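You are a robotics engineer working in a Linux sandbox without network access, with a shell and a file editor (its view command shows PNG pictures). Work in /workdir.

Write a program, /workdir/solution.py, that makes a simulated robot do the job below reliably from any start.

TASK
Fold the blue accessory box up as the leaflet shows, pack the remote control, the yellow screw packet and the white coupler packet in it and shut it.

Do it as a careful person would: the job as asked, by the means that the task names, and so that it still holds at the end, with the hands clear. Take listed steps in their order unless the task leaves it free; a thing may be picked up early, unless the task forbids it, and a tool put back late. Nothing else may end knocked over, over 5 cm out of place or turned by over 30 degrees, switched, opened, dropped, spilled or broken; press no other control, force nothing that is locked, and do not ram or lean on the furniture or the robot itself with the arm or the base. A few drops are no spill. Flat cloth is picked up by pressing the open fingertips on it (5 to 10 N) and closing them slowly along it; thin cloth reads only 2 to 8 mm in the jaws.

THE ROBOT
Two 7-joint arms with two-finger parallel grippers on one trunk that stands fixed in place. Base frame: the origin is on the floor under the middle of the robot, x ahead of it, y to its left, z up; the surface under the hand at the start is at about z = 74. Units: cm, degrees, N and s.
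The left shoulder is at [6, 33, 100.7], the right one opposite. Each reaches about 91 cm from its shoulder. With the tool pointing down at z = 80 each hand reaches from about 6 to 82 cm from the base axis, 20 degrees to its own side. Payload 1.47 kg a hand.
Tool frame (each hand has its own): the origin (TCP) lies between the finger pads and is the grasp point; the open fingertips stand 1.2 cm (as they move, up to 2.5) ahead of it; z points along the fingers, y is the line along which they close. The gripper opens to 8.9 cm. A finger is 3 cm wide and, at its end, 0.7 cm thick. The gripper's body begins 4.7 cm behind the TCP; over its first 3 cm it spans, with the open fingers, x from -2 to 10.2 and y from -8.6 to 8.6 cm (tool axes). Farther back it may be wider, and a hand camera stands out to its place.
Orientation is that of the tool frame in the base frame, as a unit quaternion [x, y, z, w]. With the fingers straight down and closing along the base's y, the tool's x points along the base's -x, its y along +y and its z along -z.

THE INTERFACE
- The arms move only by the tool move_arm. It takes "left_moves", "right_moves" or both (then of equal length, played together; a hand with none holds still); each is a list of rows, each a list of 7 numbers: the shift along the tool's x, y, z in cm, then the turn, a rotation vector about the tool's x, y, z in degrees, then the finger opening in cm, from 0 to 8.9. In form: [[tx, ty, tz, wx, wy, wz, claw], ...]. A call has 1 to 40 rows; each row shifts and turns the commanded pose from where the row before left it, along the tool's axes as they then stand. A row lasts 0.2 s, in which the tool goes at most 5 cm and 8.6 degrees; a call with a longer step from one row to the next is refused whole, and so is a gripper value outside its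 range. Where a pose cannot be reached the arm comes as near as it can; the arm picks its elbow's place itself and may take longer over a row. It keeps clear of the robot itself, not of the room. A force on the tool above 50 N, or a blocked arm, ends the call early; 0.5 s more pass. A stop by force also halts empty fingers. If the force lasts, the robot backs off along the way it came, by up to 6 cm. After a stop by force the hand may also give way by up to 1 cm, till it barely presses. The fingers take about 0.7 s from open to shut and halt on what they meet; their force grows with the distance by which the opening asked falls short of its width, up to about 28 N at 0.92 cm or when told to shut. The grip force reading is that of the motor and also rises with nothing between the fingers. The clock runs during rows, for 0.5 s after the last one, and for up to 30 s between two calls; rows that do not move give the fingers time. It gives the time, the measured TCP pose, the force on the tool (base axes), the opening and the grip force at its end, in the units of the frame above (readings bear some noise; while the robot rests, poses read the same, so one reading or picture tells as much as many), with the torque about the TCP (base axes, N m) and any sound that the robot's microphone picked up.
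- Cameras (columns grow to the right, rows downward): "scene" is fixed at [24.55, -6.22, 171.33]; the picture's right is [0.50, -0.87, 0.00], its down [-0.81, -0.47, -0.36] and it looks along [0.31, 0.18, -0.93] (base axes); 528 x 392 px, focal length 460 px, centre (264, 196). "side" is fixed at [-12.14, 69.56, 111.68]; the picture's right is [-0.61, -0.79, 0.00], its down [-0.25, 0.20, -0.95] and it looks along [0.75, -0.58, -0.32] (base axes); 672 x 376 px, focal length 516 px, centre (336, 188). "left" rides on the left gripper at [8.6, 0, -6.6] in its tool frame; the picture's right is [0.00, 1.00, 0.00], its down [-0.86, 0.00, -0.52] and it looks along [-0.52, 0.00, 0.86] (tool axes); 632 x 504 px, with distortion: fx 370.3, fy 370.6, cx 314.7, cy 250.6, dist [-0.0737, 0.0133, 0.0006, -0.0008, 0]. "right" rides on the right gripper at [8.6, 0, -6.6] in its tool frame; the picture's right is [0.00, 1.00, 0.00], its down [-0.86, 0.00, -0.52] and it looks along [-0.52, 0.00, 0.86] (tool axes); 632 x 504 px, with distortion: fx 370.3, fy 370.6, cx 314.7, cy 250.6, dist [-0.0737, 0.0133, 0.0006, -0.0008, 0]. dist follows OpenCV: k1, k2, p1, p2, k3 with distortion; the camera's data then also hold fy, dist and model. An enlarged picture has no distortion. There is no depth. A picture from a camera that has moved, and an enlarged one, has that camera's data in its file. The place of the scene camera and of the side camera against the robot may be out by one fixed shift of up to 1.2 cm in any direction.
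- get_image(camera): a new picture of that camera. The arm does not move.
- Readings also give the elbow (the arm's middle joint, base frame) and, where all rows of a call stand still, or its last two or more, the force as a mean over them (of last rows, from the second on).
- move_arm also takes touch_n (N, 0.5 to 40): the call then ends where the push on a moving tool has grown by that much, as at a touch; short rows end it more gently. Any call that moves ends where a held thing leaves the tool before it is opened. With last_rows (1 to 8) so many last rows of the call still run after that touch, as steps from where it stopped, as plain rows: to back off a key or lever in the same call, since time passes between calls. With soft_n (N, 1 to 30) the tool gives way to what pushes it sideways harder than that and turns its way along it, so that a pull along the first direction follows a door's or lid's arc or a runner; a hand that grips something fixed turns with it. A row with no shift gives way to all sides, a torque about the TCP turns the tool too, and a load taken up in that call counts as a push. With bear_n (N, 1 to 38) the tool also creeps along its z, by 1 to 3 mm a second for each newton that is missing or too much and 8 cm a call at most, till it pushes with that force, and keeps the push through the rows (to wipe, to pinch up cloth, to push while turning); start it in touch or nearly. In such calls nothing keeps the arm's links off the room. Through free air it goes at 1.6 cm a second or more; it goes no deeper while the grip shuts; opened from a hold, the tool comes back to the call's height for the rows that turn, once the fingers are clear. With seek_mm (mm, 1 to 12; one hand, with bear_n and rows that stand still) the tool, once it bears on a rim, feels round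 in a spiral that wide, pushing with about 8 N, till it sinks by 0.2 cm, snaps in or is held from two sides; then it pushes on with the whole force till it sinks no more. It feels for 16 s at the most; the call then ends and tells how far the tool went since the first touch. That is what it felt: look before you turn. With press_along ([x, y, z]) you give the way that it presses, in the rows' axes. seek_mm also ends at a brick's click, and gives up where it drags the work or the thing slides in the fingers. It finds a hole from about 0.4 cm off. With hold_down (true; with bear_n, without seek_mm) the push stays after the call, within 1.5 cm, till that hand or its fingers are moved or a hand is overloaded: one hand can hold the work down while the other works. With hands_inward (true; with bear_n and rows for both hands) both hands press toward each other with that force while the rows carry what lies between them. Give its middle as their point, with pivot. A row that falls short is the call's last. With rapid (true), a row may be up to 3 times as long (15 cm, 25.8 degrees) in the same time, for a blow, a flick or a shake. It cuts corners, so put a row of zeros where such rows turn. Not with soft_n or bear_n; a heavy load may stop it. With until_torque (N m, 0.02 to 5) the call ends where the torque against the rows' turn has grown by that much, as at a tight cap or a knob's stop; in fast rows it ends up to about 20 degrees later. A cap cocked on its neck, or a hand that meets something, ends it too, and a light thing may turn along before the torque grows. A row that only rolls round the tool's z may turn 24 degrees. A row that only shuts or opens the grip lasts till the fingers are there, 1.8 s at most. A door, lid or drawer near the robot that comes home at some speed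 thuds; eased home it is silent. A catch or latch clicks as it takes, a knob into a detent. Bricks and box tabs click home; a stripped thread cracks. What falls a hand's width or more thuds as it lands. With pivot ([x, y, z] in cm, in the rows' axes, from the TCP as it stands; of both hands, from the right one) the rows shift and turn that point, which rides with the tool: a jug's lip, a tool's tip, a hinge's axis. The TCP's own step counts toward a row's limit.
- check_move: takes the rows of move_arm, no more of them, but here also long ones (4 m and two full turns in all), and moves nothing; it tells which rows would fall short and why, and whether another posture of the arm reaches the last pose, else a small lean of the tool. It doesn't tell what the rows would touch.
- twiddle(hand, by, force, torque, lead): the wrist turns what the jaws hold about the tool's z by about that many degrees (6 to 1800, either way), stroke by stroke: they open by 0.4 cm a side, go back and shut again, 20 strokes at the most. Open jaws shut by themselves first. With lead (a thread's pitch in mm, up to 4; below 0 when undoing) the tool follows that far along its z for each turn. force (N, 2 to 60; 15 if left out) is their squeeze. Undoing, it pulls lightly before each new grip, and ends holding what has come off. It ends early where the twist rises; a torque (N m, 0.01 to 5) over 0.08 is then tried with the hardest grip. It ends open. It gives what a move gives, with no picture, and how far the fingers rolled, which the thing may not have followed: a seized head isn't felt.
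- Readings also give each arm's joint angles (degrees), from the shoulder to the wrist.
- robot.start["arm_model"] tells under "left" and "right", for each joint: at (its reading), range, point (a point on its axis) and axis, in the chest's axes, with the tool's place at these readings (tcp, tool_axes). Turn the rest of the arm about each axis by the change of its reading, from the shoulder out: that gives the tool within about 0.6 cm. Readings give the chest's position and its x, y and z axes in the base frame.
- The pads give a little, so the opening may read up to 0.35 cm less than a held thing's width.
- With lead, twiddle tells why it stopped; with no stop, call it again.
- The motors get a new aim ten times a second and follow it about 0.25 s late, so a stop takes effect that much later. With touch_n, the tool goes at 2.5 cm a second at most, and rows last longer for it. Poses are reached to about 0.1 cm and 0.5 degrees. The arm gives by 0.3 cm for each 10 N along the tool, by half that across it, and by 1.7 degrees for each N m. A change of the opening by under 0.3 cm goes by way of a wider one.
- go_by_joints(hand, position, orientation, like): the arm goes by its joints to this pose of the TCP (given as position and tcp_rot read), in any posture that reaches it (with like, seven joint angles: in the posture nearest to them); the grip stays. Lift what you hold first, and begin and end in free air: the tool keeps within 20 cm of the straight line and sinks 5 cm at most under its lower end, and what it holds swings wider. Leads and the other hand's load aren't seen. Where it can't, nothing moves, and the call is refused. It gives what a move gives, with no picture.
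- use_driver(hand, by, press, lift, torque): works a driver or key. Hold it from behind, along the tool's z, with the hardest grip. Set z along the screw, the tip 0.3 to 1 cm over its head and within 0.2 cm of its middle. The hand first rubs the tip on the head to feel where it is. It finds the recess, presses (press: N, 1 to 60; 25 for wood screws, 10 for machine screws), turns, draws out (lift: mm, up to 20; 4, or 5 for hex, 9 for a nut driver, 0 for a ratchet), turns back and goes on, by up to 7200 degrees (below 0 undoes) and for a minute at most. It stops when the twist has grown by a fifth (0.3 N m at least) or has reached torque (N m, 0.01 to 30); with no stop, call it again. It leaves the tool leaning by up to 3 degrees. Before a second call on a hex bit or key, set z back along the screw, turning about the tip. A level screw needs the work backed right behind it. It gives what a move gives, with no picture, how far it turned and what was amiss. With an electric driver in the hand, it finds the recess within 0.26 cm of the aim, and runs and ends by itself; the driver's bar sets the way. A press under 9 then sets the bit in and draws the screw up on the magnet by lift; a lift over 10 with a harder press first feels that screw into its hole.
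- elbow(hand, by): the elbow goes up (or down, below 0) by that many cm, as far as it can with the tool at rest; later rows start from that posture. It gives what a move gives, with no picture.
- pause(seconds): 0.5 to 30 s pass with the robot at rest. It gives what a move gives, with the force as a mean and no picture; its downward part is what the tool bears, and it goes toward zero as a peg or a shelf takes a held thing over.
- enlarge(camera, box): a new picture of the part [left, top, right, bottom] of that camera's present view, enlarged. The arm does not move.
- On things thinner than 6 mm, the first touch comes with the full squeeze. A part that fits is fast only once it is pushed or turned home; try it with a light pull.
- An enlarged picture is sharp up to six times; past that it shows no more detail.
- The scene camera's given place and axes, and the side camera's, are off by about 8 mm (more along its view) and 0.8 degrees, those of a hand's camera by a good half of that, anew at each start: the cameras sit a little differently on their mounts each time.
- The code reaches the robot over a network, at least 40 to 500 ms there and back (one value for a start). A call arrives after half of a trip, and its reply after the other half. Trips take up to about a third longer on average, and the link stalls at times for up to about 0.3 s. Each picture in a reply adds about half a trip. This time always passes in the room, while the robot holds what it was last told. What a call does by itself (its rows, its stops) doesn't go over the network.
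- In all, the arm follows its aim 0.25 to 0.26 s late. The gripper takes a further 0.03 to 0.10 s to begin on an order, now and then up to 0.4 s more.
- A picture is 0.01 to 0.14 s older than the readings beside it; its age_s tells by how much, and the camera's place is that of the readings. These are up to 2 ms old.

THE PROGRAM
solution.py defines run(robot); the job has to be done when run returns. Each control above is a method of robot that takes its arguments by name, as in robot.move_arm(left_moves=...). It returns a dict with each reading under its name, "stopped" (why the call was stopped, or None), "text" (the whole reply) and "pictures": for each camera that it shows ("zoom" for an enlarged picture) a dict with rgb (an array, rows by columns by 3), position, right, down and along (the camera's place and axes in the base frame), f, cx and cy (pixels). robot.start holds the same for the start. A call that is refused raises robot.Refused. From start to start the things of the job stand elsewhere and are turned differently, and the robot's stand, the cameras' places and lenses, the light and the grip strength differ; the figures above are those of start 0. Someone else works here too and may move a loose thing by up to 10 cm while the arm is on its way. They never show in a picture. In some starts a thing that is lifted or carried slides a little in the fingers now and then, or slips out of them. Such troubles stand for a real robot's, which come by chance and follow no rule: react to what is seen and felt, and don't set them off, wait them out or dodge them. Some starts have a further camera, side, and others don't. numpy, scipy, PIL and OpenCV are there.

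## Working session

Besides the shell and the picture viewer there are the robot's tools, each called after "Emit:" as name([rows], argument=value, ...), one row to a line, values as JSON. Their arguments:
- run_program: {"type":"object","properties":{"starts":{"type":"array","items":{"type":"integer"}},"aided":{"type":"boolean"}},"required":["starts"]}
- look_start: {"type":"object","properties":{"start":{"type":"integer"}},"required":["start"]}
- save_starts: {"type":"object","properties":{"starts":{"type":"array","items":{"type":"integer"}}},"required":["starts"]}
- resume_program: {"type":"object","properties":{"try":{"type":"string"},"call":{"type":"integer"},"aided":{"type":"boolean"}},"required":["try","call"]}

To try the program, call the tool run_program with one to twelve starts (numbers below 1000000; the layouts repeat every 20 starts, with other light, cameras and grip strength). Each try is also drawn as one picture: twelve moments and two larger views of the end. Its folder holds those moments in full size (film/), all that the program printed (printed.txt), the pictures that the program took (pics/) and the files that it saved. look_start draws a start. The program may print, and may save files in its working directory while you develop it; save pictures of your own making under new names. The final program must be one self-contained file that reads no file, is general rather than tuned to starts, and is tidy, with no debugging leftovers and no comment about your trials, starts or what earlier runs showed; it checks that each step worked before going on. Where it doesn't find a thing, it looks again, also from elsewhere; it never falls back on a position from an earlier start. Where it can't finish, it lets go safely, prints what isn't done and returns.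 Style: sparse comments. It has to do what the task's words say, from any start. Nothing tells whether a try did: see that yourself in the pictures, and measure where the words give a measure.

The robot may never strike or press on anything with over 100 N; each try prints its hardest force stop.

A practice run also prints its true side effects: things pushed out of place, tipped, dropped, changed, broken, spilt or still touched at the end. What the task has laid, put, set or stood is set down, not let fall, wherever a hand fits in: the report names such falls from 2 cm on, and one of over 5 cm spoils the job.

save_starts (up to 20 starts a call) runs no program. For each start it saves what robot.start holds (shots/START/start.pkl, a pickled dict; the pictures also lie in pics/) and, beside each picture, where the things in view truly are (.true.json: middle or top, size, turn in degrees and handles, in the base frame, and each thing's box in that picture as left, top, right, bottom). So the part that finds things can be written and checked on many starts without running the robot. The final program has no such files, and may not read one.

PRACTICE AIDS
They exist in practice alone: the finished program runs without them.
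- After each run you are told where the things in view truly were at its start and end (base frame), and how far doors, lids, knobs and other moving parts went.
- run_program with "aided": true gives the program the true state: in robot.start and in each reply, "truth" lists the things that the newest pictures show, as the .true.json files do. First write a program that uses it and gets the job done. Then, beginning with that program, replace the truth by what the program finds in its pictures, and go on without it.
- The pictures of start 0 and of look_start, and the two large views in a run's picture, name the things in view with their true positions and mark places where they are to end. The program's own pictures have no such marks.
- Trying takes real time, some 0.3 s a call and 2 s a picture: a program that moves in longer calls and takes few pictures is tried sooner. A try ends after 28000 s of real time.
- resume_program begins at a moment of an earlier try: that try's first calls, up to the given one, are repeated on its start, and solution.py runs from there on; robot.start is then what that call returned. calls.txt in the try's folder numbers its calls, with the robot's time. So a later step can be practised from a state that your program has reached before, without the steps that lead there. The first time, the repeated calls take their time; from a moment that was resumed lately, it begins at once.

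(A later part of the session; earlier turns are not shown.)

Emit:
run_program(starts=[0,5,9,18,2,7,12,14], aided=true)

```text
start 0: the program ran to its end; ended at 683 s after 303 calls; force stops 0; side effects: none; picture: runs/048_start0/film.png
truly, at the start (base frame, cm): blue accessory box middle [38.7, 15.6, 74.1], turned -89.0 degrees; remote control middle [59.8, -2.4, 75.8], turned -82.0 degrees; blue accessory box inside top [39.1, 15.6, 74.3], turned -89.0 degrees; yellow screw packet middle [60.9, -9.7, 75.8], turned -82.0 degrees; white coupler packet middle [62.0, -17.1, 75.8], turned -82.0 degrees; blue accessory box left outer wall middle [38.4, 29.1, 74.1], turned to 0.0 degrees (shut 90.0, open 0.0); blue accessory box back wall middle [48.5, 15.8, 74.1], turned to -0.0 degrees (shut 90.0, open 0.0); blue accessory box left back ear middle [48.1, 28.1, 74.1], turned to 0.0 degrees (shut 90.0, open 0.0); blue accessory box left wall top middle [38.3, 33.1, 74.1], turned to 0.0 degrees (shut 90.0, open 0.0); blue accessory box front wall middle [28.9, 15.4, 74.1], turned to 0.0 degrees (shut 90.0, open 0.0); blue accessory box left front ear middle [28.7, 27.7, 74.1], turned to -0.0 degrees (shut 90.0, open 0.0); blue accessory box left inner wall middle [38.2, 37.0, 74.1], turned to 0.0 degrees (shut 90.0, open 0.0); blue accessory box lid middle [58.1, 16.0, 74.1], turned to -0.0 degrees (shut 90.0, open 0.0); blue accessory box right inner wall middle [39.1, -5.8, 74.1], turned to 0.0 degrees (shut 90.0, open 0.0); blue accessory box left lid wing middle [57.9, 27.5, 74.1], turned to 0.0 degrees (shut 90.0, open 0.0); red t-shirt middle [37.0, -37.0, 77.3]
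truly, at the end (base frame, cm): blue accessory box middle [40.5, 14.9, 74.1], turned -93.0 degrees; remote control middle [40.8, 15.2, 75.1], turned -93.0 degrees; blue accessory box inside top [40.9, 14.9, 74.3], turned -93.0 degrees; yellow screw packet middle [41.4, 20.8, 75.1], turned -96.0 degrees; white coupler packet middle [40.7, 9.6, 75.1], turned -91.0 degrees; red t-shirt middle [37.0, -37.0, 77.3]; grey washing basket middle [38.0, -37.6, 76.0], turned -90.0 degrees; blue accessory box left wall top middle [40.9, 24.4, 81.5], turned to 86.3 degrees (shut 90.0, open 0.0); blue accessory box left front ear middle [37.2, 24.6, 77.9], turned to 89.5 degrees (shut 90.0, open 0.0); blue accessory box left outer wall middle [40.9, 24.8, 77.8], turned to 89.6 degrees (shut 90.0, open 0.0); blue accessory box left lid wing middle [41.0, 23.7, 78.6], turned to 89.2 degrees (shut 90.0, open 0.0); blue accessory box left inner wall middle [40.9, 24.1, 77.9], turned to 93.1 degrees (shut 90.0, open 0.0); blue accessory box left back ear middle [44.2, 24.3, 77.6], turned to 89.6 degrees (shut 90.0, open 0.0); blue accessory box lid middle [40.5, 14.9, 81.3], turned to 90.2 degrees (shut 90.0, open 0.0); teal t-shirt middle [62.4, 60.1, 77.2]; blue accessory box tuck flap middle [34.6, 15.2, 77.9], turned to 89.2 degrees (shut 90.0, open 0.0)
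truly, parts that move: blue accessory box left outer wall turns from 90 (shut) to 0 (open) degrees: 0 at the start, -1.4 to 90.3 on the way, 89.6 at the end; blue accessory box back wall turns from 90 (shut) to 0 (open) degrees: -0 at the start, -0 to 136.8 on the way, 90.9 at the end; blue accessory box left back ear turns from 90 (shut) to 0 (open) degrees: 0 at the start, -0.4 to 147.2 on the way, 89.6 at the end; blue accessory box left wall top turns from 90 (shut) to 0 (open) degrees: 0 at the start, 0 to 92.4 on the way, 86.3 at the end; blue accessory box front wall turns from 90 (shut) to 0 (open) degrees: 0 at the start, -25.8 to 135.3 on the way, 85.1 at the end; blue accessory box left front ear turns from 90 (shut) to 0 (open) degrees: -0 at the start, -1.3 to 152.9 on the way, 89.5 at the end; blue accessory box left inner wall turns from 90 (shut) to 0 (open) degrees: 0 at the start, 0 to 109.8 on the way, 93.1 at the end; blue accessory box lid turns from 90 (shut) to 0 (open) degrees: -0 at the start, -5 to 90.2 on the way, 90.2 at the end
[299] lid pressed: r[-3.8  0.1  7.4] F[-0. -0.  2.] g0.00 l=90 tf=89 llw=89
[301] lid felt: r[-3.7 -0.   7.8] F[ 0. -0. -0.] g0.00 
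t 683.1 real 1254

start 5: the program ran to its end; ended at 489 s after 215 calls; force stops 0; side effects: none; picture: runs/048_start5/film.png
truly, at the start (base frame, cm): blue accessory box middle [34.3, 21.5, 74.1], turned -68.0 degrees; remote control middle [58.0, 2.5, 75.8], turned -85.0 degrees; blue accessory box inside top [34.7, 21.7, 74.3], turned -68.0 degrees; yellow screw packet middle [58.7, -4.8, 75.8], turned -85.0 degrees; white coupler packet middle [59.3, -12.3, 75.8], turned -85.0 degrees; blue accessory box right inner wall middle [42.3, 1.7, 74.1], turned to 0.0 degrees (shut 90.0, open 0.0); goods board middle [57.7, -4.9, 74.5], turned -85.0 degrees; blue accessory box right wall top middle [40.8, 5.3, 74.1], turned to 0.0 degrees (shut 90.0, open 0.0); blue accessory box back wall middle [43.4, 25.2, 74.1], turned to -0.0 degrees (shut 90.0, open 0.0); blue accessory box right outer wall middle [39.4, 9.0, 74.1], turned to 0.0 degrees (shut 90.0, open 0.0); blue accessory box right back ear middle [47.9, 13.8, 74.1], turned to 0.0 degrees (shut 90.0, open 0.0); blue accessory box left back ear middle [38.7, 36.5, 74.1], turned to 0.0 degrees (shut 90.0, open 0.0); blue accessory box lid middle [52.4, 28.8, 74.1], turned to -0.0 degrees (shut 90.0, open 0.0); blue accessory box right front ear middle [29.9, 6.5, 74.1], turned to -0.0 degrees (shut 90.0, open 0.0); blue accessory box left outer wall middle [29.3, 34.0, 74.1], turned to 0.0 degrees (shut 90.0, open 0.0); blue accessory box front wall middle [25.2, 17.9, 74.1], turned to 0.0 degrees (shut 90.0, open 0.0)
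truly, at the end (base frame, cm): blue accessory box middle [40.9, 14.5, 74.2], turned -91.0 degrees; remote control middle [58.1, 2.5, 75.8], turned -85.0 degrees; blue accessory box inside top [41.3, 14.5, 74.3], turned -91.0 degrees; yellow screw packet middle [58.7, -4.8, 75.8], turned -85.0 degrees; white coupler packet middle [59.3, -12.3, 75.8], turned -85.0 degrees; red t-shirt middle [37.0, -32.0, 77.3]; grey washing basket middle [38.0, -32.6, 76.0], turned -90.0 degrees; blue accessory box left lid wing middle [52.0, 25.7, 86.6], turned to 0.5 degrees (shut 90.0, open 0.0); blue accessory box left inner wall middle [41.4, 35.9, 74.2], turned to -0.0 degrees (shut 90.0, open 0.0); blue accessory box left front ear middle [34.1, 27.0, 77.6], turned to -0.9 degrees (shut 90.0, open 0.0); blue accessory box left wall top middle [41.3, 32.0, 74.2], turned to -0.0 degrees (shut 90.0, open 0.0); blue accessory box left back ear middle [48.6, 26.6, 77.4], turned to -0.0 degrees (shut 90.0, open 0.0); blue accessory box left outer wall middle [41.2, 28.0, 74.2], turned to 0.2 degrees (shut 90.0, open 0.0); blue accessory box tuck flap middle [55.0, 14.2, 95.3], turned to 0.2 degrees (shut 90.0, open 0.0); blue accessory box right inner wall middle [40.3, -6.9, 74.2], turned to -0.0 degrees (shut 90.0, open 0.0); blue accessory box lid middle [51.7, 14.2, 86.6], turned to 0.0 degrees (shut 90.0, open 0.0)
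truly, parts that move: blue accessory box right inner wall turns from 90 (shut) to 0 (open) degrees: 0 at the start, -3.7 to 0 on the way, -0 at the end; blue accessory box right wall top turns from 90 (shut) to 0 (open) degrees: 0 at the start, -4.7 to 0.5 on the way, 0.3 at the end; blue accessory box back wall turns from 90 (shut) to 0 (open) degrees: -0 at the start, -0 to 135 on the way, 69.2 at the end; blue accessory box right outer wall turns from 90 (shut) to 0 (open) degrees: 0 at the start, -12.3 to 0.9 on the way, -0 at the end; blue accessory box right back ear turns from 90 (shut) to 0 (open) degrees: 0 at the start, 0 to 150.6 on the way, 82.7 at the end; blue accessory box left back ear turns from 90 (shut) to 0 (open) degrees: 0 at the start, -0.1 to 0.7 on the way, -0 at the end; blue accessory box lid turns from 90 (shut) to 0 (open) degrees: -0 at the start, -0.7 to 1.6 on the way, 0 at the end; blue accessory box right front ear turns from 90 (shut) to 0 (open) degrees: -0 at the start, -1.2 to 171.7 on the way, 90 at the end
[215] look: [40.7 14.6 -2. ] sh[0.8] e[-0.15  0.05 -0.98] fw=91.3/nan bw=69.7/nan
GIVEUP the front and back walls could not be stood upright
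t 488.3 real 1013

start 9: the program ran to its end; ended at 796 s after 348 calls; force stops 0; side effects: accessory box lid is still touched; picture: runs/048_start9/film.png
truly, at the start (base frame, cm): blue accessory box middle [53.2, 9.9, 74.1], turned -93.0 degrees; remote control middle [65.0, -19.2, 75.8], turned -8.0 degrees; blue accessory box inside top [53.6, 9.9, 74.3], turned -93.0 degrees; yellow screw packet middle [72.3, -20.3, 75.8], turned -8.0 degrees; white coupler packet middle [79.7, -21.3, 75.8], turned -8.0 degrees; blue accessory box left back ear middle [63.5, 21.6, 74.1], turned to 0.0 degrees (shut 90.0, open 0.0); blue accessory box left outer wall middle [54.0, 23.4, 74.1], turned to 0.0 degrees (shut 90.0, open 0.0); blue accessory box back wall middle [63.0, 9.4, 74.1], turned to -0.0 degrees (shut 90.0, open 0.0); blue accessory box left wall top middle [54.2, 27.4, 74.1], turned to 0.0 degrees (shut 90.0, open 0.0); blue accessory box left lid wing middle [73.3, 20.3, 74.1], turned to 0.0 degrees (shut 90.0, open 0.0); blue accessory box left inner wall middle [54.4, 31.3, 74.1], turned to 0.0 degrees (shut 90.0, open 0.0); blue accessory box lid middle [72.6, 8.9, 74.1], turned to -0.0 degrees (shut 90.0, open 0.0); blue accessory box left front ear middle [44.2, 22.7, 74.1], turned to -0.0 degrees (shut 90.0, open 0.0); blue accessory box right inner wall middle [52.1, -11.5, 74.1], turned to 0.0 degrees (shut 90.0, open 0.0); blue accessory box right wall top middle [52.3, -7.5, 74.1], turned to 0.0 degrees (shut 90.0, open 0.0); blue accessory box front wall middle [43.5, 10.4, 74.1], turned to 0.0 degrees (shut 90.0, open 0.0)
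truly, at the end (base frame, cm): blue accessory box middle [42.2, 14.2, 74.2], turned -90.0 degrees; remote control middle [42.0, 14.6, 75.1], turned -90.0 degrees; blue accessory box inside top [42.6, 14.2, 74.3], turned -90.0 degrees; yellow screw packet middle [43.1, 19.5, 75.1], turned -93.0 degrees; white coupler packet middle [42.6, 9.1, 75.2], turned -90.0 degrees; blue accessory box lid middle [42.2, 14.2, 82.0], turned to 83.6 degrees (shut 90.0, open 0.0); blue accessory box tuck flap middle [36.3, 14.2, 79.3], turned to 95.6 degrees (shut 90.0, open 0.0); blue accessory box front wall middle [36.0, 14.2, 77.8], turned to 89.6 degrees (shut 90.0, open 0.0); blue accessory box left wall top middle [42.2, 23.7, 81.5], turned to 84.9 degrees (shut 90.0, open 0.0); blue accessory box left lid wing middle [42.0, 22.9, 79.3], turned to 89.1 degrees (shut 90.0, open 0.0); blue accessory box right wall top middle [42.2, 4.7, 81.5], turned to 83.2 degrees (shut 90.0, open 0.0); blue accessory box right lid wing middle [42.0, 5.5, 79.3], turned to 89.2 degrees (shut 90.0, open 0.0); blue accessory box left front ear middle [38.8, 23.7, 77.7], turned to 89.6 degrees (shut 90.0, open 0.0); blue accessory box left inner wall middle [42.2, 23.3, 77.9], turned to 94.5 degrees (shut 90.0, open 0.0); blue accessory box back wall middle [48.3, 14.2, 77.9], turned to 91.0 degrees (shut 90.0, open 0.0); blue accessory box right front ear middle [38.8, 4.7, 77.7], turned to 89.6 degrees (shut 90.0, open 0.0)
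truly, parts that move: blue accessory box left back ear turns from 90 (shut) to 0 (open) degrees: 0 at the start, -0.1 to 151.5 on the way, 89.6 at the end; blue accessory box left outer wall turns from 90 (shut) to 0 (open) degrees: 0 at the start, -1.2 to 90.3 on the way, 89.7 at the end; blue accessory box back wall turns from 90 (shut) to 0 (open) degrees: -0 at the start, -0 to 136.3 on the way, 91 at the end; blue accessory box left wall top turns from 90 (shut) to 0 (open) degrees: 0 at the start, 0 to 99.3 on the way, 84.9 at the end; blue accessory box left lid wing turns from 90 (shut) to 0 (open) degrees: 0 at the start, 0 to 162.4 on the way, 89.1 at the end; blue accessory box left inner wall turns from 90 (shut) to 0 (open) degrees: 0 at the start, 0 to 101.9 on the way, 94.5 at the end; blue accessory box lid turns from 90 (shut) to 0 (open) degrees: -0 at the start, -4.6 to 83.8 on the way, 83.6 at the end; blue accessory box left front ear turns from 90 (shut) to 0 (open) degrees: -0 at the start, -1.2 to 150.2 on the way, 89.6 at the end
[347] lid pressed: r[-3.8  0.1  8.5] F[ -3. -12.  30.] g0.00 
GIVEUP the lid does not stay down
t 795.7 real 1392

start 18: the program ran to its end; ended at 928 s after 378 calls; force stops 0; side effects: accessory box lid is still touched; accessory box flap is still touched; picture: runs/048_start18/film.png
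truly, at the start (base frame, cm): blue accessory box middle [36.8, 17.4, 74.1], turned -76.0 degrees; remote control middle [59.8, 2.0, 75.8], turned -93.0 degrees; blue accessory box inside top [37.2, 17.5, 74.3], turned -76.0 degrees; yellow screw packet middle [59.4, -5.4, 75.8], turned -93.0 degrees; white coupler packet middle [59.1, -12.9, 75.8], turned -93.0 degrees; blue accessory box left lid wing middle [53.1, 33.1, 74.1], turned to 0.0 degrees (shut 90.0, open 0.0); blue accessory box lid middle [55.7, 22.0, 74.1], turned to -0.0 degrees (shut 90.0, open 0.0); blue accessory box tuck flap middle [64.8, 24.1, 74.1], turned to -0.0 degrees (shut 90.0, open 0.0); blue accessory box left back ear middle [43.3, 31.6, 74.1], turned to 0.0 degrees (shut 90.0, open 0.0); blue accessory box back wall middle [46.4, 19.7, 74.1], turned to -0.0 degrees (shut 90.0, open 0.0); blue accessory box right inner wall middle [41.9, -3.4, 74.1], turned to 0.0 degrees (shut 90.0, open 0.0); blue accessory box right wall top middle [41.0, 0.4, 74.1], turned to 0.0 degrees (shut 90.0, open 0.0); blue accessory box right lid wing middle [58.5, 10.8, 74.1], turned to 0.0 degrees (shut 90.0, open 0.0); goods board middle [58.4, -5.4, 74.5], turned -93.0 degrees; blue accessory box left outer wall middle [33.7, 30.5, 74.1], turned to 0.0 degrees (shut 90.0, open 0.0); blue accessory box right outer wall middle [40.0, 4.2, 74.1], turned to 0.0 degrees (shut 90.0, open 0.0)
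truly, at the end (base frame, cm): blue accessory box middle [48.5, 16.2, 74.1], turned -91.0 degrees; remote control middle [48.8, 16.6, 75.1], turned -93.0 degrees; blue accessory box inside top [48.9, 16.1, 74.3], turned -91.0 degrees; yellow screw packet middle [49.7, 22.3, 75.1], turned -94.0 degrees; white coupler packet middle [49.2, 10.3, 75.1], turned -88.0 degrees; blue accessory box tuck flap middle [40.0, 16.4, 82.7], turned to -24.1 degrees (shut 90.0, open 0.0); blue accessory box front wall middle [42.3, 16.3, 77.8], turned to 89.8 degrees (shut 90.0, open 0.0); blue accessory box lid middle [49.0, 16.1, 81.4], turned to 93.1 degrees (shut 90.0, open 0.0); blue accessory box left front ear middle [45.3, 25.7, 77.7], turned to 89.5 degrees (shut 90.0, open 0.0); blue accessory box left wall top middle [48.7, 25.7, 81.5], turned to 88.4 degrees (shut 90.0, open 0.0); blue accessory box left lid wing middle [49.2, 24.9, 78.7], turned to 89.2 degrees (shut 90.0, open 0.0); blue accessory box left inner wall middle [48.7, 25.3, 77.9], turned to 91.1 degrees (shut 90.0, open 0.0); blue accessory box left outer wall middle [48.7, 26.0, 77.8], turned to 89.6 degrees (shut 90.0, open 0.0); blue accessory box left back ear middle [52.2, 25.6, 77.8], turned to 89.5 degrees (shut 90.0, open 0.0); blue accessory box right front ear middle [44.9, 6.7, 77.7], turned to 89.6 degrees (shut 90.0, open 0.0); blue accessory box right wall top middle [48.2, 6.6, 81.5], turned to 83.1 degrees (shut 90.0, open 0.0)
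truly, parts that move: blue accessory box left lid wing turns from 90 (shut) to 0 (open) degrees: 0 at the start, -1.5 to 164.4 on the way, 89.2 at the end; blue accessory box lid turns from 90 (shut) to 0 (open) degrees: -0 at the start, -3.8 to 93.2 on the way, 93.1 at the end; blue accessory box tuck flap turns from 90 (shut) to 0 (open) degrees: -0 at the start, -57.7 to 109.5 on the way, -24.1 at the end; blue accessory box left back ear turns from 90 (shut) to 0 (open) degrees: 0 at the start, -0.2 to 153.9 on the way, 89.5 at the end; blue accessory box back wall turns from 90 (shut) to 0 (open) degrees: -0 at the start, -0 to 136.5 on the way, 87.9 at the end; blue accessory box right inner wall turns from 90 (shut) to 0 (open) degrees: 0 at the start, -3.2 to 105.1 on the way, 96.3 at the end; blue accessory box right wall top turns from 90 (shut) to 0 (open) degrees: 0 at the start, -3.2 to 98.7 on the way, 83.1 at the end; blue accessory box right lid wing turns from 90 (shut) to 0 (open) degrees: 0 at the start, 0 to 166.1 on the way, 89.1 at the end
[377] look: [47.6 16.1 -1.4] sh[0.4 0.6] e[-0.06 -0.27 -0.41] l=66.2/74 lwt=83.0/88 liw=97.0/91
GIVEUP the front wall could not be gripped
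t 928.2 real 1665

start 2: the program ran to its end; ended at 570 s after 263 calls; force stops 0; side effects: none; picture: runs/048_start2/film.png
truly, at the start (base frame, cm): blue accessory box middle [48.9, 7.8, 74.1], turned -87.0 degrees; remote control middle [65.3, -12.4, 75.8], turned -89.0 degrees; blue accessory box inside top [49.3, 7.8, 74.3], turned -87.0 degrees; yellow screw packet middle [65.4, -19.8, 75.8], turned -89.0 degrees; white coupler packet middle [65.5, -27.3, 75.8], turned -89.0 degrees; blue accessory box left front ear middle [38.6, 19.6, 74.1], turned to -0.0 degrees (shut 90.0, open 0.0); blue accessory box left outer wall middle [48.2, 21.2, 74.1], turned to 0.0 degrees (shut 90.0, open 0.0); blue accessory box front wall middle [39.1, 7.3, 74.1], turned to 0.0 degrees (shut 90.0, open 0.0); blue accessory box left wall top middle [48.0, 25.2, 74.1], turned to 0.0 degrees (shut 90.0, open 0.0); blue accessory box left inner wall middle [47.9, 29.1, 74.1], turned to 0.0 degrees (shut 90.0, open 0.0); blue accessory box right inner wall middle [49.9, -13.6, 74.1], turned to 0.0 degrees (shut 90.0, open 0.0); blue accessory box left back ear middle [57.9, 20.4, 74.1], turned to 0.0 degrees (shut 90.0, open 0.0); blue accessory box back wall middle [58.7, 8.2, 74.1], turned to -0.0 degrees (shut 90.0, open 0.0); blue accessory box right wall top middle [49.7, -9.7, 74.1], turned to 0.0 degrees (shut 90.0, open 0.0); blue accessory box right front ear middle [39.8, -4.9, 74.1], turned to -0.0 degrees (shut 90.0, open 0.0); red t-shirt middle [47.0, -47.0, 77.3]
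truly, at the end (base frame, cm): blue accessory box middle [42.0, 14.0, 74.1], turned -88.0 degrees; remote control middle [67.9, -13.1, 75.8], turned -95.0 degrees; blue accessory box inside top [42.4, 14.0, 74.3], turned -88.0 degrees; yellow screw packet middle [42.4, 19.7, 75.1], turned -95.0 degrees; white coupler packet middle [42.8, 9.0, 75.1], turned -87.0 degrees; goods board middle [66.2, -20.3, 74.5], turned -96.0 degrees; blue accessory box right lid wing middle [49.3, 2.9, 87.4], turned to 1.2 degrees (shut 90.0, open 0.0); blue accessory box left lid wing middle [48.4, 25.7, 87.4], turned to -0.6 degrees (shut 90.0, open 0.0); blue accessory box right back ear middle [45.9, 4.7, 77.8], turned to 89.5 degrees (shut 90.0, open 0.0); blue accessory box right wall top middle [42.4, 4.5, 81.5], turned to 81.4 degrees (shut 90.0, open 0.0); blue accessory box right outer wall middle [42.4, 4.2, 77.8], turned to 89.7 degrees (shut 90.0, open 0.0); blue accessory box left wall top middle [41.6, 23.5, 81.4], turned to 91.3 degrees (shut 90.0, open 0.0); blue accessory box right inner wall middle [42.4, 4.9, 78.0], turned to 97.9 degrees (shut 90.0, open 0.0); blue accessory box lid middle [48.9, 14.3, 87.4], turned to -0.1 degrees (shut 90.0, open 0.0); blue accessory box left outer wall middle [41.6, 23.9, 77.8], turned to 89.6 degrees (shut 90.0, open 0.0); blue accessory box back wall middle [48.3, 14.3, 77.8], turned to 86.8 degrees (shut 90.0, open 0.0)
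truly, parts that move: blue accessory box left front ear turns from 90 (shut) to 0 (open) degrees: -0 at the start, -0.6 to 149.3 on the way, 89.6 at the end; blue accessory box left outer wall turns from 90 (shut) to 0 (open) degrees: 0 at the start, -1.4 to 90.3 on the way, 89.6 at the end; blue accessory box front wall turns from 90 (shut) to 0 (open) degrees: 0 at the start, -25.5 to 134.7 on the way, 90.9 at the end; blue accessory box left wall top turns from 90 (shut) to 0 (open) degrees: 0 at the start, 0 to 98.1 on the way, 91.3 at the end; blue accessory box left inner wall turns from 90 (shut) to 0 (open) degrees: 0 at the start, 0 to 110.6 on the way, 88.2 at the end; blue accessory box right inner wall turns from 90 (shut) to 0 (open) degrees: 0 at the start, -2.3 to 99 on the way, 97.9 at the end; blue accessory box left back ear turns from 90 (shut) to 0 (open) degrees: 0 at the start, -0.4 to 151.8 on the way, 89.5 at the end; blue accessory box back wall turns from 90 (shut) to 0 (open) degrees: -0 at the start, -0 to 136.6 on the way, 86.8 at the end
[263] found: rem NONE[ 67.9 -13.1  75.   -5. ]
GIVEUP the remote control could not be picked up
t 569.2 real 1046

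start 7: the program ran to its end; ended at 668 s after 301 calls; force stops 0; side effects: none; picture: runs/048_start7/film.png
truly, at the start (base frame, cm): blue accessory box middle [42.0, 26.8, 74.1], turned -87.0 degrees; remote control middle [61.0, 1.6, 75.8], turned -90.0 degrees; blue accessory box inside top [42.4, 26.8, 74.3], turned -87.0 degrees; yellow screw packet middle [61.0, -5.8, 75.8], turned -90.0 degrees; white coupler packet middle [61.0, -13.3, 75.8], turned -90.0 degrees; blue accessory box back wall middle [51.8, 27.4, 74.1], turned to -0.0 degrees (shut 90.0, open 0.0); blue accessory box left back ear middle [50.9, 39.6, 74.1], turned to 0.0 degrees (shut 90.0, open 0.0); blue accessory box left outer wall middle [41.1, 40.2, 74.1], turned to 0.0 degrees (shut 90.0, open 0.0); blue accessory box front wall middle [32.2, 26.2, 74.1], turned to 0.0 degrees (shut 90.0, open 0.0); blue accessory box right back ear middle [52.3, 15.1, 74.1], turned to 0.0 degrees (shut 90.0, open 0.0); blue accessory box lid middle [61.4, 27.9, 74.1], turned to -0.0 degrees (shut 90.0, open 0.0); blue accessory box right outer wall middle [42.8, 13.3, 74.1], turned to 0.0 degrees (shut 90.0, open 0.0); blue accessory box left wall top middle [40.9, 44.2, 74.1], turned to 0.0 degrees (shut 90.0, open 0.0); blue accessory box left front ear middle [31.6, 38.4, 74.1], turned to -0.0 degrees (shut 90.0, open 0.0); blue accessory box left lid wing middle [60.7, 39.4, 74.1], turned to 0.0 degrees (shut 90.0, open 0.0); blue accessory box right front ear middle [33.0, 13.9, 74.1], turned to -0.0 degrees (shut 90.0, open 0.0)
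truly, at the end (base frame, cm): blue accessory box middle [39.8, 14.8, 74.1], turned -92.0 degrees; remote control middle [39.9, 15.1, 75.1], turned -92.0 degrees; blue accessory box inside top [40.2, 14.8, 74.3], turned -92.0 degrees; yellow screw packet middle [40.0, 20.5, 75.1], turned -95.0 degrees; white coupler packet middle [40.0, 9.1, 75.1], turned -89.0 degrees; red t-shirt middle [42.0, -32.0, 77.3]; grey washing basket middle [43.0, -32.6, 76.0], turned -90.0 degrees; blue accessory box left wall top middle [40.1, 24.4, 81.5], turned to 81.6 degrees (shut 90.0, open 0.0); blue accessory box left outer wall middle [40.1, 24.7, 77.8], turned to 89.7 degrees (shut 90.0, open 0.0); blue accessory box left front ear middle [36.3, 24.5, 77.9], turned to 89.5 degrees (shut 90.0, open 0.0); blue accessory box left lid wing middle [40.1, 23.6, 78.7], turned to 89.2 degrees (shut 90.0, open 0.0); blue accessory box left inner wall middle [40.0, 24.0, 78.0], turned to 97.8 degrees (shut 90.0, open 0.0); blue accessory box left back ear middle [43.4, 24.3, 77.6], turned to 89.6 degrees (shut 90.0, open 0.0); blue accessory box lid middle [39.8, 14.8, 81.5], turned to 89.0 degrees (shut 90.0, open 0.0); blue accessory box tuck flap middle [33.9, 15.0, 78.2], turned to 90.2 degrees (shut 90.0, open 0.0); blue accessory box front wall middle [33.3, 15.0, 77.8], turned to 84.5 degrees (shut 90.0, open 0.0)
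truly, parts that move: blue accessory box back wall turns from 90 (shut) to 0 (open) degrees: -0 at the start, -0 to 136.3 on the way, 90.9 at the end; blue accessory box left back ear turns from 90 (shut) to 0 (open) degrees: 0 at the start, -0.2 to 149.2 on the way, 89.6 at the end; blue accessory box left outer wall turns from 90 (shut) to 0 (open) degrees: 0 at the start, -1.1 to 90.2 on the way, 89.7 at the end; blue accessory box front wall turns from 90 (shut) to 0 (open) degrees: 0 at the start, -24.5 to 135 on the way, 84.5 at the end; blue accessory box right back ear turns from 90 (shut) to 0 (open) degrees: 0 at the start, 0 to 153.6 on the way, 89.6 at the end; blue accessory box lid turns from 90 (shut) to 0 (open) degrees: -0 at the start, -4.2 to 89 on the way, 89 at the end; blue accessory box right outer wall turns from 90 (shut) to 0 (open) degrees: 0 at the start, -0.9 to 90.3 on the way, 89.7 at the end; blue accessory box left wall top turns from 90 (shut) to 0 (open) degrees: 0 at the start, 0 to 96 on the way, 81.6 at the end
[297] look: [39.7 15.  -1.8] sh[0.3 0.5 0.3 0.3] e[-0.1   0.15  0.22] l=83.2/83 tf=97.7/94
[299] lid felt: r[-4.1 -0.1  7.6] F[1. 0. 1.] g0.00 l=89 tf=90
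t 668.2 real 1191

start 12: the program ran to its end; ended at 507 s after 220 calls; force stops 0; side effects: none; picture: runs/048_start12/film.png
truly, at the start (base frame, cm): blue accessory box middle [46.1, 20.2, 74.1], turned -104.0 degrees; remote control middle [61.0, -3.4, 75.8], turned -90.0 degrees; blue accessory box inside top [46.4, 20.1, 74.3], turned -104.0 degrees; yellow screw packet middle [61.0, -10.8, 75.8], turned -90.0 degrees; white coupler packet middle [61.0, -18.3, 75.8], turned -90.0 degrees; blue accessory box front wall middle [36.6, 22.6, 74.1], turned to 0.0 degrees (shut 90.0, open 0.0); red t-shirt middle [42.0, -37.0, 77.3]; blue accessory box right front ear middle [33.7, 10.7, 74.1], turned to -0.0 degrees (shut 90.0, open 0.0); blue accessory box right outer wall middle [42.7, 7.1, 74.1], turned to 0.0 degrees (shut 90.0, open 0.0); blue accessory box left front ear middle [39.7, 34.4, 74.1], turned to -0.0 degrees (shut 90.0, open 0.0); blue accessory box back wall middle [55.6, 17.8, 74.1], turned to -0.0 degrees (shut 90.0, open 0.0); blue accessory box left outer wall middle [49.4, 33.3, 74.1], turned to 0.0 degrees (shut 90.0, open 0.0); goods board middle [60.0, -10.8, 74.5], turned -90.0 degrees; grey washing basket middle [43.0, -37.6, 76.0], turned -90.0 degrees; blue accessory box right wall top middle [41.8, 3.2, 74.1], turned to 0.0 degrees (shut 90.0, open 0.0); blue accessory box right back ear middle [52.4, 5.9, 74.1], turned to 0.0 degrees (shut 90.0, open 0.0)
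truly, at the end (base frame, cm): blue accessory box middle [41.6, 14.0, 74.1], turned -91.0 degrees; remote control middle [61.0, -3.4, 75.8], turned -90.0 degrees; blue accessory box inside top [42.0, 13.9, 74.3], turned -91.0 degrees; yellow screw packet middle [61.0, -10.8, 75.8], turned -90.0 degrees; white coupler packet middle [61.0, -18.3, 75.8], turned -90.0 degrees; red t-shirt middle [42.0, -37.0, 77.3]; grey washing basket middle [43.0, -37.6, 76.0], turned -90.0 degrees; blue accessory box left lid wing middle [52.6, 25.2, 86.6], turned to 0.3 degrees (shut 90.0, open 0.0); blue accessory box left inner wall middle [42.1, 35.4, 74.2], turned to -0.0 degrees (shut 90.0, open 0.0); blue accessory box left front ear middle [34.8, 26.4, 77.6], turned to -1.1 degrees (shut 90.0, open 0.0); blue accessory box left wall top middle [42.0, 31.4, 74.2], turned to -0.1 degrees (shut 90.0, open 0.0); blue accessory box left back ear middle [49.2, 26.1, 77.5], turned to 0.1 degrees (shut 90.0, open 0.0); blue accessory box left outer wall middle [41.9, 27.5, 74.2], turned to 0.1 degrees (shut 90.0, open 0.0); blue accessory box right inner wall middle [41.2, -7.5, 74.2], turned to -0.0 degrees (shut 90.0, open 0.0); blue accessory box tuck flap middle [55.5, 13.7, 95.3], turned to 0.1 degrees (shut 90.0, open 0.0); blue accessory box right lid wing middle [52.1, 2.3, 86.7], turned to 1.3 degrees (shut 90.0, open 0.0)
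truly, parts that move: blue accessory box front wall turns from 90 (shut) to 0 (open) degrees: 0 at the start, -24.5 to 135.4 on the way, 76.1 at the end; blue accessory box right front ear turns from 90 (shut) to 0 (open) degrees: -0 at the start, -1.4 to 172 on the way, 90 at the end; blue accessory box right outer wall turns from 90 (shut) to 0 (open) degrees: 0 at the start, -0.6 to 0.3 on the way, 0.2 at the end; blue accessory box left front ear turns from 90 (shut) to 0 (open) degrees: -0 at the start, -1.4 to -0 on the way, -1.1 at the end; blue accessory box back wall turns from 90 (shut) to 0 (open) degrees: -0 at the start, -0 to 136.3 on the way, 69.8 at the end; blue accessory box left outer wall turns from 90 (shut) to 0 (open) degrees: 0 at the start, -1.2 to 0.6 on the way, 0.1 at the end; blue accessory box right wall top turns from 90 (shut) to 0 (open) degrees: 0 at the start, 0 to 0.4 on the way, 0.3 at the end; blue accessory box right back ear turns from 90 (shut) to 0 (open) degrees: 0 at the start, 0 to 152.9 on the way, 84 at the end
[220] look: [41.6 14.2 -1.6] sh[0.9] e[-0.03  0.16 -0.58] fw=76.5/nan bw=70.1/nan
GIVEUP the front and back walls could not be stood upright
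t 506.5 real 1010

start 14: the program ran to its end; ended at 610 s after 236 calls; force stops 0; side effects: none; picture: runs/048_start14/film.png
truly, at the start (base frame, cm): blue accessory box middle [43.1, 7.4, 74.1], turned -75.0 degrees; remote control middle [65.6, -12.7, 75.8], turned -92.0 degrees; blue accessory box inside top [43.5, 7.5, 74.3], turned -75.0 degrees; yellow screw packet middle [65.4, -20.1, 75.8], turned -92.0 degrees; white coupler packet middle [65.2, -27.6, 75.8], turned -92.0 degrees; red t-shirt middle [47.0, -47.0, 77.3]; grey washing basket middle [48.0, -47.6, 76.0], turned -90.0 degrees; goods board middle [64.4, -20.1, 74.5], turned -92.0 degrees; blue accessory box back wall middle [52.6, 10.0, 74.1], turned to -0.0 degrees (shut 90.0, open 0.0); blue accessory box right inner wall middle [48.7, -13.3, 74.1], turned to 0.0 degrees (shut 90.0, open 0.0); blue accessory box left outer wall middle [39.6, 20.4, 74.1], turned to 0.0 degrees (shut 90.0, open 0.0); blue accessory box left back ear middle [49.2, 21.8, 74.1], turned to 0.0 degrees (shut 90.0, open 0.0); blue accessory box front wall middle [33.7, 4.8, 74.1], turned to 0.0 degrees (shut 90.0, open 0.0); blue accessory box left wall top middle [38.5, 24.3, 74.1], turned to 0.0 degrees (shut 90.0, open 0.0); blue accessory box left front ear middle [30.6, 16.7, 74.1], turned to -0.0 degrees (shut 90.0, open 0.0); blue accessory box right wall top middle [47.7, -9.5, 74.1], turned to 0.0 degrees (shut 90.0, open 0.0)
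truly, at the end (base frame, cm): blue accessory box middle [42.4, 14.3, 74.1], turned -90.0 degrees; remote control middle [65.6, -12.7, 75.8], turned -92.0 degrees; blue accessory box inside top [42.8, 14.3, 74.3], turned -90.0 degrees; yellow screw packet middle [42.7, 19.4, 75.1], turned -92.0 degrees; white coupler packet middle [43.4, 8.9, 75.1], turned -80.0 degrees; goods board middle [64.4, -20.1, 74.5], turned -92.0 degrees; blue accessory box right lid wing middle [49.4, 2.9, 87.4], turned to 1.2 degrees (shut 90.0, open 0.0); blue accessory box right back ear middle [46.0, 4.8, 77.8], turned to 89.5 degrees (shut 90.0, open 0.0); blue accessory box left lid wing middle [49.5, 25.8, 87.4], turned to -1.3 degrees (shut 90.0, open 0.0); blue accessory box right wall top middle [42.4, 4.8, 81.5], turned to 82.0 degrees (shut 90.0, open 0.0); blue accessory box right outer wall middle [42.4, 4.5, 77.8], turned to 89.6 degrees (shut 90.0, open 0.0); blue accessory box right inner wall middle [42.4, 5.2, 77.9], turned to 97.4 degrees (shut 90.0, open 0.0); box leaflet middle [93.0, 3.2, 87.3], turned -88.0 degrees; blue accessory box left wall top middle [42.4, 23.8, 81.5], turned to 82.1 degrees (shut 90.0, open 0.0); blue accessory box lid middle [49.4, 14.3, 87.4], turned to -0.3 degrees (shut 90.0, open 0.0); blue accessory box back wall middle [48.8, 14.3, 77.8], turned to 86.1 degrees (shut 90.0, open 0.0)
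truly, parts that move: blue accessory box back wall turns from 90 (shut) to 0 (open) degrees: -0 at the start, -0 to 136.1 on the way, 86.1 at the end; blue accessory box right inner wall turns from 90 (shut) to 0 (open) degrees: 0 at the start, -0.1 to 106.2 on the way, 97.4 at the end; blue accessory box left outer wall turns from 90 (shut) to 0 (open) degrees: 0 at the start, -3.4 to 90.3 on the way, 89.6 at the end; blue accessory box left back ear turns from 90 (shut) to 0 (open) degrees: 0 at the start, -0.1 to 152.4 on the way, 89.5 at the end; blue accessory box front wall turns from 90 (shut) to 0 (open) degrees: 0 at the start, -24.2 to 134.4 on the way, 85.9 at the end; blue accessory box left wall top turns from 90 (shut) to 0 (open) degrees: 0 at the start, 0 to 99 on the way, 82.1 at the end; blue accessory box left front ear turns from 90 (shut) to 0 (open) degrees: -0 at the start, -0.3 to 152 on the way, 89.5 at the end; blue accessory box right wall top turns from 90 (shut) to 0 (open) degrees: 0 at the start, -0.3 to 99.1 on the way, 82 at the end
[236] found: rem NONE[ 65.6 -12.7  75.   -2. ]
GIVEUP the remote control could not be picked up
t 608.9 real 1066
```

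```bash
cd /workdir; for s in 5 12; do echo == $s; sed -n '/back 90/,$p' runs/048_start$s/dbg.txt | grep -v 'nudged\|landed' | cut -c1-170 | head -34; done
```

```text
== 5
[56] back 90: l[ 6.8  3.1 16.2] F[-5.  6. 10.] g0.32 25N fw=8 bw=89 box[ 5.8  2.6 -0.8]
[57] back free: l[ 6.9  3.  15.6] F[-4.  4. 11.] g0.32 26N fw=28 riw=-3 bw=67 rwt=-4 row=-9 box[ 8.   3.2 -0.8]
[59] back 112: l[11.8  3.  16.1] F[-2. -5. 11.] g0.32 25N fw=18 bw=87 row=-12 box[10.3  4.2 -0.8]
[60] back over: l[16.4  3.2 11.9] F[-0. -0.  3.] g0.32 25N fw=-24 bw=135 box[9.9 4.3 0.2]
[68] look: [34.3 21.6 21.5] sh[0.7 0.5 0.7] e[ 0.05  0.06 -0.48] bw=60.4/60
[80] look: [41.9 14.6 -0.4] sh[0.6 0.5 0.6] e[-0.13  0.01 -0.41] bw=61.4/61
[82] ear over: r[-3.2 -6.3  2.3] F[1. 0. 1.] g0.00 rfe=172 bw=63 riw=-0
[86] nudge off: r[ 13.5 -21.9  10.4] F[1. 0. 0.] g0.00 bw=66
[88] ear over: r[ 4.9 -6.   3.2] F[-1. -0.  1.] g0.00 rbe=151 bw=55
[95] nudge off: r[ 13.8 -21.8  10.5] F[-0.  0.  0.] g0.00 bw=72 box[ 0.1 -0.   1.4]
[99] look: [42.  14.7 -0.2] sh[0.6 0.7 0.6] e[-0.02  0.11 -1.19] rfe=94.6/94 rbe=83.2/82
[103] ears pinched: r[ 0.  -9.6  1.8] F[-0. -1. -0.] g0.32 25N rfe=90 rbe=90 bw=71 box[ 0.  -0.1  1.2]
[104] drag: l[-6.1  2.8  3.3] F[3. 0. 2.] g0.34 25N r[ 0.1 -9.3  1.6] F[-4. -5. 22.] g0.39 25N rfe=93 fw=92 rbe=93 bw=72 box[ 0.  -0.   1.2]
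[105] drag: l[-6.1  2.8  3.3] F[4. 0. 1.] g0.34 25N r[ 0.1 -9.2  1.5] F[-5. -7. 33.] g0.39 25N  box[-0.1 -0.   1.2]
[106] drag: l[-6.1  2.9  3.3] F[4. 1. 1.] g0.38 25N r[ 0.1 -9.1  1.1] F[-6. -9. 38.] g0.39 25N bw=76 box[-0.1 -0.   1.2]
[112] eased: l[-6.4  2.9  3.3] F[-3.  1.  5.] g0.30 25N r[-0.2 -9.6  1.5] F[ 2. -1.  0.] g0.30 25N fw=91
[117] look: [41.8 14.7 -0.5] sh[0.7 0.5 0.7] e[-0.03  0.13 -0.45] fw=88.2/91 bw=76.9/76 rfe=98.6/90
[123] look: [41.6 14.7 -0.5] sh[1.] e[-0.12  0.06 -0.53] fw=76.8/nan bw=70.6/nan
[126] look: [41.6 14.7 -0.5] sh[0.8 0.7] e[-0.08  0.06 -0.51]
[128] pinched: l[-6.   3.   3.3] F[-0.  0.  0.] g0.27 25N fw=89 bw=67
[137] nudge off: r[ 13.5 -22.   10.4] F[-0. -1.  0.] g0.00 bw=66
[141] look: [41.5 14.8 -0.9] sh[0.6 0.6 0.7] e[-0.07  0.09 -0.91] rfe=91.0/90 rbe=83.6/82
[145] ears pinched: r[ 0.6 -9.7  2.8] F[0. 0. 0.] g0.35 25N rbe=89 box[ 0.1 -0.1  0.9]
[146] drag: l[-6.1  3.   3.2] F[ 3. -0.  0.] g0.27 25N r[ 0.6 -9.   2.7] F[-4. -1. 23.] g0.38 25N fw=91 rfe=96 rbe=96 box[ 0.1 -0.1  0.9]
[147] drag: l[-6.1  3.   3.2] F[ 5. -1. -1.] g0.30 25N r[ 0.6 -8.8  2.5] F[-5. -1. 32.] g0.41 25N bw=68 box[ 0.1 -0.1  0.9]
[148] drag: l[-6.1  3.   3.3] F[ 6. -1. -1.] g0.30 25N r[ 0.4 -8.8  1. ] F[-6. -2. 35.] g0.43 26N fw=92 bw=81 box[-0.  -0.1  0.9]
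[154] eased: l[-6.3  2.8  3.3] F[-2.  1.  4.] g0.31 25N r[ 0.1 -9.8  1.4] F[ 4. -1. -0.] g0.29 25N rfe=90 rbe=90 fw=90
[159] look: [41.4 14.8 -1.1] sh[0.6 0.5 0.7] e[ 0.05  0.05 -0.13] fw=87.6/90 bw=82.7/82 rbe=83.6/90 row=5.8/0
[160] levelled: r[ 0.2 -9.6  1.4] F[-0.  0.  0.] g0.26 26N 
[163] look: [41.3 14.7 -1.2] sh[0.6 0.5 0.7] e[-0.02  0.12 -0.16] fw=87.8/90 bw=83.2/82 rbe=83.6/90
[164] levelled: r[ 0.3 -9.6  1.3] F[ 0. -0.  0.] g0.26 25N 
[167] look: [41.3 14.6 -1.3] sh[0.7 0.5 0.7] e[ 0.02  0.01 -0.25] fw=87.9/90 bw=83.1/82 rfe=98.2/90 rbe=81.0/90! rwt=-4.7/0
[173] look: [41.2 14.6 -1.2] sh[0.9] e[-0.14 -0.02 -0.23] fw=76.8/nan bw=71.5/nan
[176] look: [41.2 14.6 -1.2] sh[0.8 0.7] e[-0.1  -0.02 -0.21] rbe=93.2/83!
== 12
[60] back 90: l[ 6.7  3.  15.7] F[-3.  1. 12.] g0.32 25N fw=7 bw=90 box[ 6.  -1.5  0.1]
[61] back free: l[ 6.8  3.  15.7] F[-2.  2. 13.] g0.32 25N fw=6 bw=91 box[ 6.  -1.5 -0.9]
[63] back 112: l[11.6  2.9 14.8] F[ 0. -2.  6.] g0.32 25N fw=-7 bw=111 box[ 8.2 -2.1 -0.9]
[64] back over: l[16.1  3.2 11.7] F[ 1. -0.  6.] g0.28 25N fw=-24 bw=136 box[10.1 -2.4  0.1]
[72] look: [ 43.1  20.9 -14.3] sh[0.9 0.4 0.8] e[-0.02  0.07 -0.35] bw=62.2/63
[84] look: [42.9 14.1 -0. ] sh[0.4 0.6 0.4] e[-0.07  0.19 -0.04] bw=60.0/60
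[86] ear over: r[-3.3 -6.2  2.3] F[ 1. -0.  0.] g0.00 rfe=172 bw=62
[90] nudge off: r[ 13.5 -22.   10.4] F[ 1. -0. -0.] g0.00 bw=68
[92] ear over: r[ 4.9 -6.1  3.2] F[-1. -0.  1.] g0.00 rbe=153 bw=56 box[ 0.1 -0.1  1. ]
[99] nudge off: r[ 13.8 -22.   10.5] F[-0.  0. -1.] g0.00 bw=68
[103] look: [42.9 14.   0. ] sh[0.4 0.7 0.6] e[-0.03  0.14  0.01] rfe=94.4/94 rbe=84.0/84
[107] ears pinched: r[ 0.5 -9.5  2.6] F[-0. -1.  1.] g0.32 26N rfe=91 rbe=91 box[ 0.  -0.1  1. ]
[108] drag: l[-6.   2.9  3.3] F[3. 1. 1.] g0.32 25N r[ 0.5 -8.8  2.5] F[-4. -2. 23.] g0.37 25N fw=92 rfe=98 rbe=98 bw=67 box[ 0.  -0.1  1. ]
[109] drag: l[-6.   2.9  3.3] F[5. 1. 0.] g0.32 25N r[ 0.5 -8.6  2.4] F[-5. -1. 32.] g0.43 26N  box[ 0. -0.  1.]
[110] drag: l[-6.   2.9  3.3] F[5. 1. 0.] g0.32 25N r[ 0.4 -8.6  1.6] F[-5. -2. 36.] g0.47 26N rfe=101 rbe=101 bw=76 box[ 0. -0.  1.]
[116] eased: l[-6.3  2.9  3.3] F[-1.  2.  5.] g0.31 25N r[ 0.  -9.6  1.9] F[ 2. -3.  0.] g0.32 25N fw=90 rfe=91 rbe=91
[121] look: [42.7 14.1 -0.4] sh[0.4 0.5 0.7] e[-0.04  0.09 -0.36] fw=88.1/90 bw=76.3/76 rbe=72.8/90!
[127] look: [42.6 14.1 -0.4] sh[0.9] e[-0.02  0.13 -0.41] fw=76.5/nan bw=72.3/nan
[130] look: [42.6 14.1 -0.4] sh[0.8 0.6] e[-0.03  0.1  -0.35]
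[132] pinched: l[-6.   3.   3.3] F[-1.  0.  2.] g0.29 25N fw=90 bw=68
[141] nudge off: r[ 13.6 -21.9  10.5] F[ 0. -0. -0.] g0.01 bw=73
[145] look: [42.5 14.  -0.6] sh[0.4 0.7 0.6] e[ 0.    0.15 -0.64] rfe=90.6/90 rbe=84.6/84
[149] ears pinched: r[ 0.4 -9.7  1.9] F[-0. -0. -0.] g0.27 25N rbe=90 bw=70 box[-0.  -0.1  0.6]
[150] drag: l[-6.1  3.   3.3] F[ 3. -0.  1.] g0.32 25N r[ 0.4 -9.1  1.8] F[-5. -3. 23.] g0.39 25N rfe=96 fw=91 rbe=96 bw=71 box[-0.  -0.1  0.6]
[151] drag: l[-6.1  3.   3.3] F[ 5. -1. -0.] g0.32 25N r[ 0.4 -8.9  1.5] F[-6. -2. 32.] g0.39 26N bw=74 box[-0.  -0.1  0.6]
[152] drag: l[-6.1  3.   3.3] F[ 5. -1. -0.] g0.32 25N r[ 0.3 -8.9  0.6] F[-7. -3. 36.] g0.45 26N fw=92 bw=83 box[-0.  -0.1  0.6]
[158] eased: l[-6.4  2.9  3.3] F[-3.  1.  5.] g0.32 25N r[-0.1 -9.8  1. ] F[ 4. -2.  0.] g0.34 25N rfe=91 rbe=91 fw=90
[163] look: [42.2 14.  -0.9] sh[0.5 0.5 0.6] e[-0.01  0.17  0.07] fw=88.3/90 bw=83.0/82 rbe=73.6/90! row=5.4/0 rwt=-5.3/0
[164] levelled: r[ 0.2 -9.6  0.9] F[-0.  0. -0.] g0.28 25N 
[167] look: [42.2 14.  -1. ] sh[0.5 0.4 0.7] e[-0.01  0.11  0.02] fw=88.5/90 bw=82.9/82 rfe=96.9/90 rwt=-5.7/0
[169] levelled: r[ 0.2 -9.6  0.8] F[-0. -0.  2.] g0.28 25N 
[172] look: [42.2 14.1 -1. ] sh[0.5 0.5 0.6] e[-0.01  0.15  0.03] fw=88.8/90 bw=83.0/82 rfe=97.4/90 rwt=-6.1/0
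[178] look: [42.1 14.1 -1.1] sh[0.9] e[ 0.01  0.2  -0.08] fw=76.5/nan bw=73.9/nan
[181] look: [42.1 14.  -1. ] sh[0.8 0.6] e[-0.    0.13 -0.03]
```

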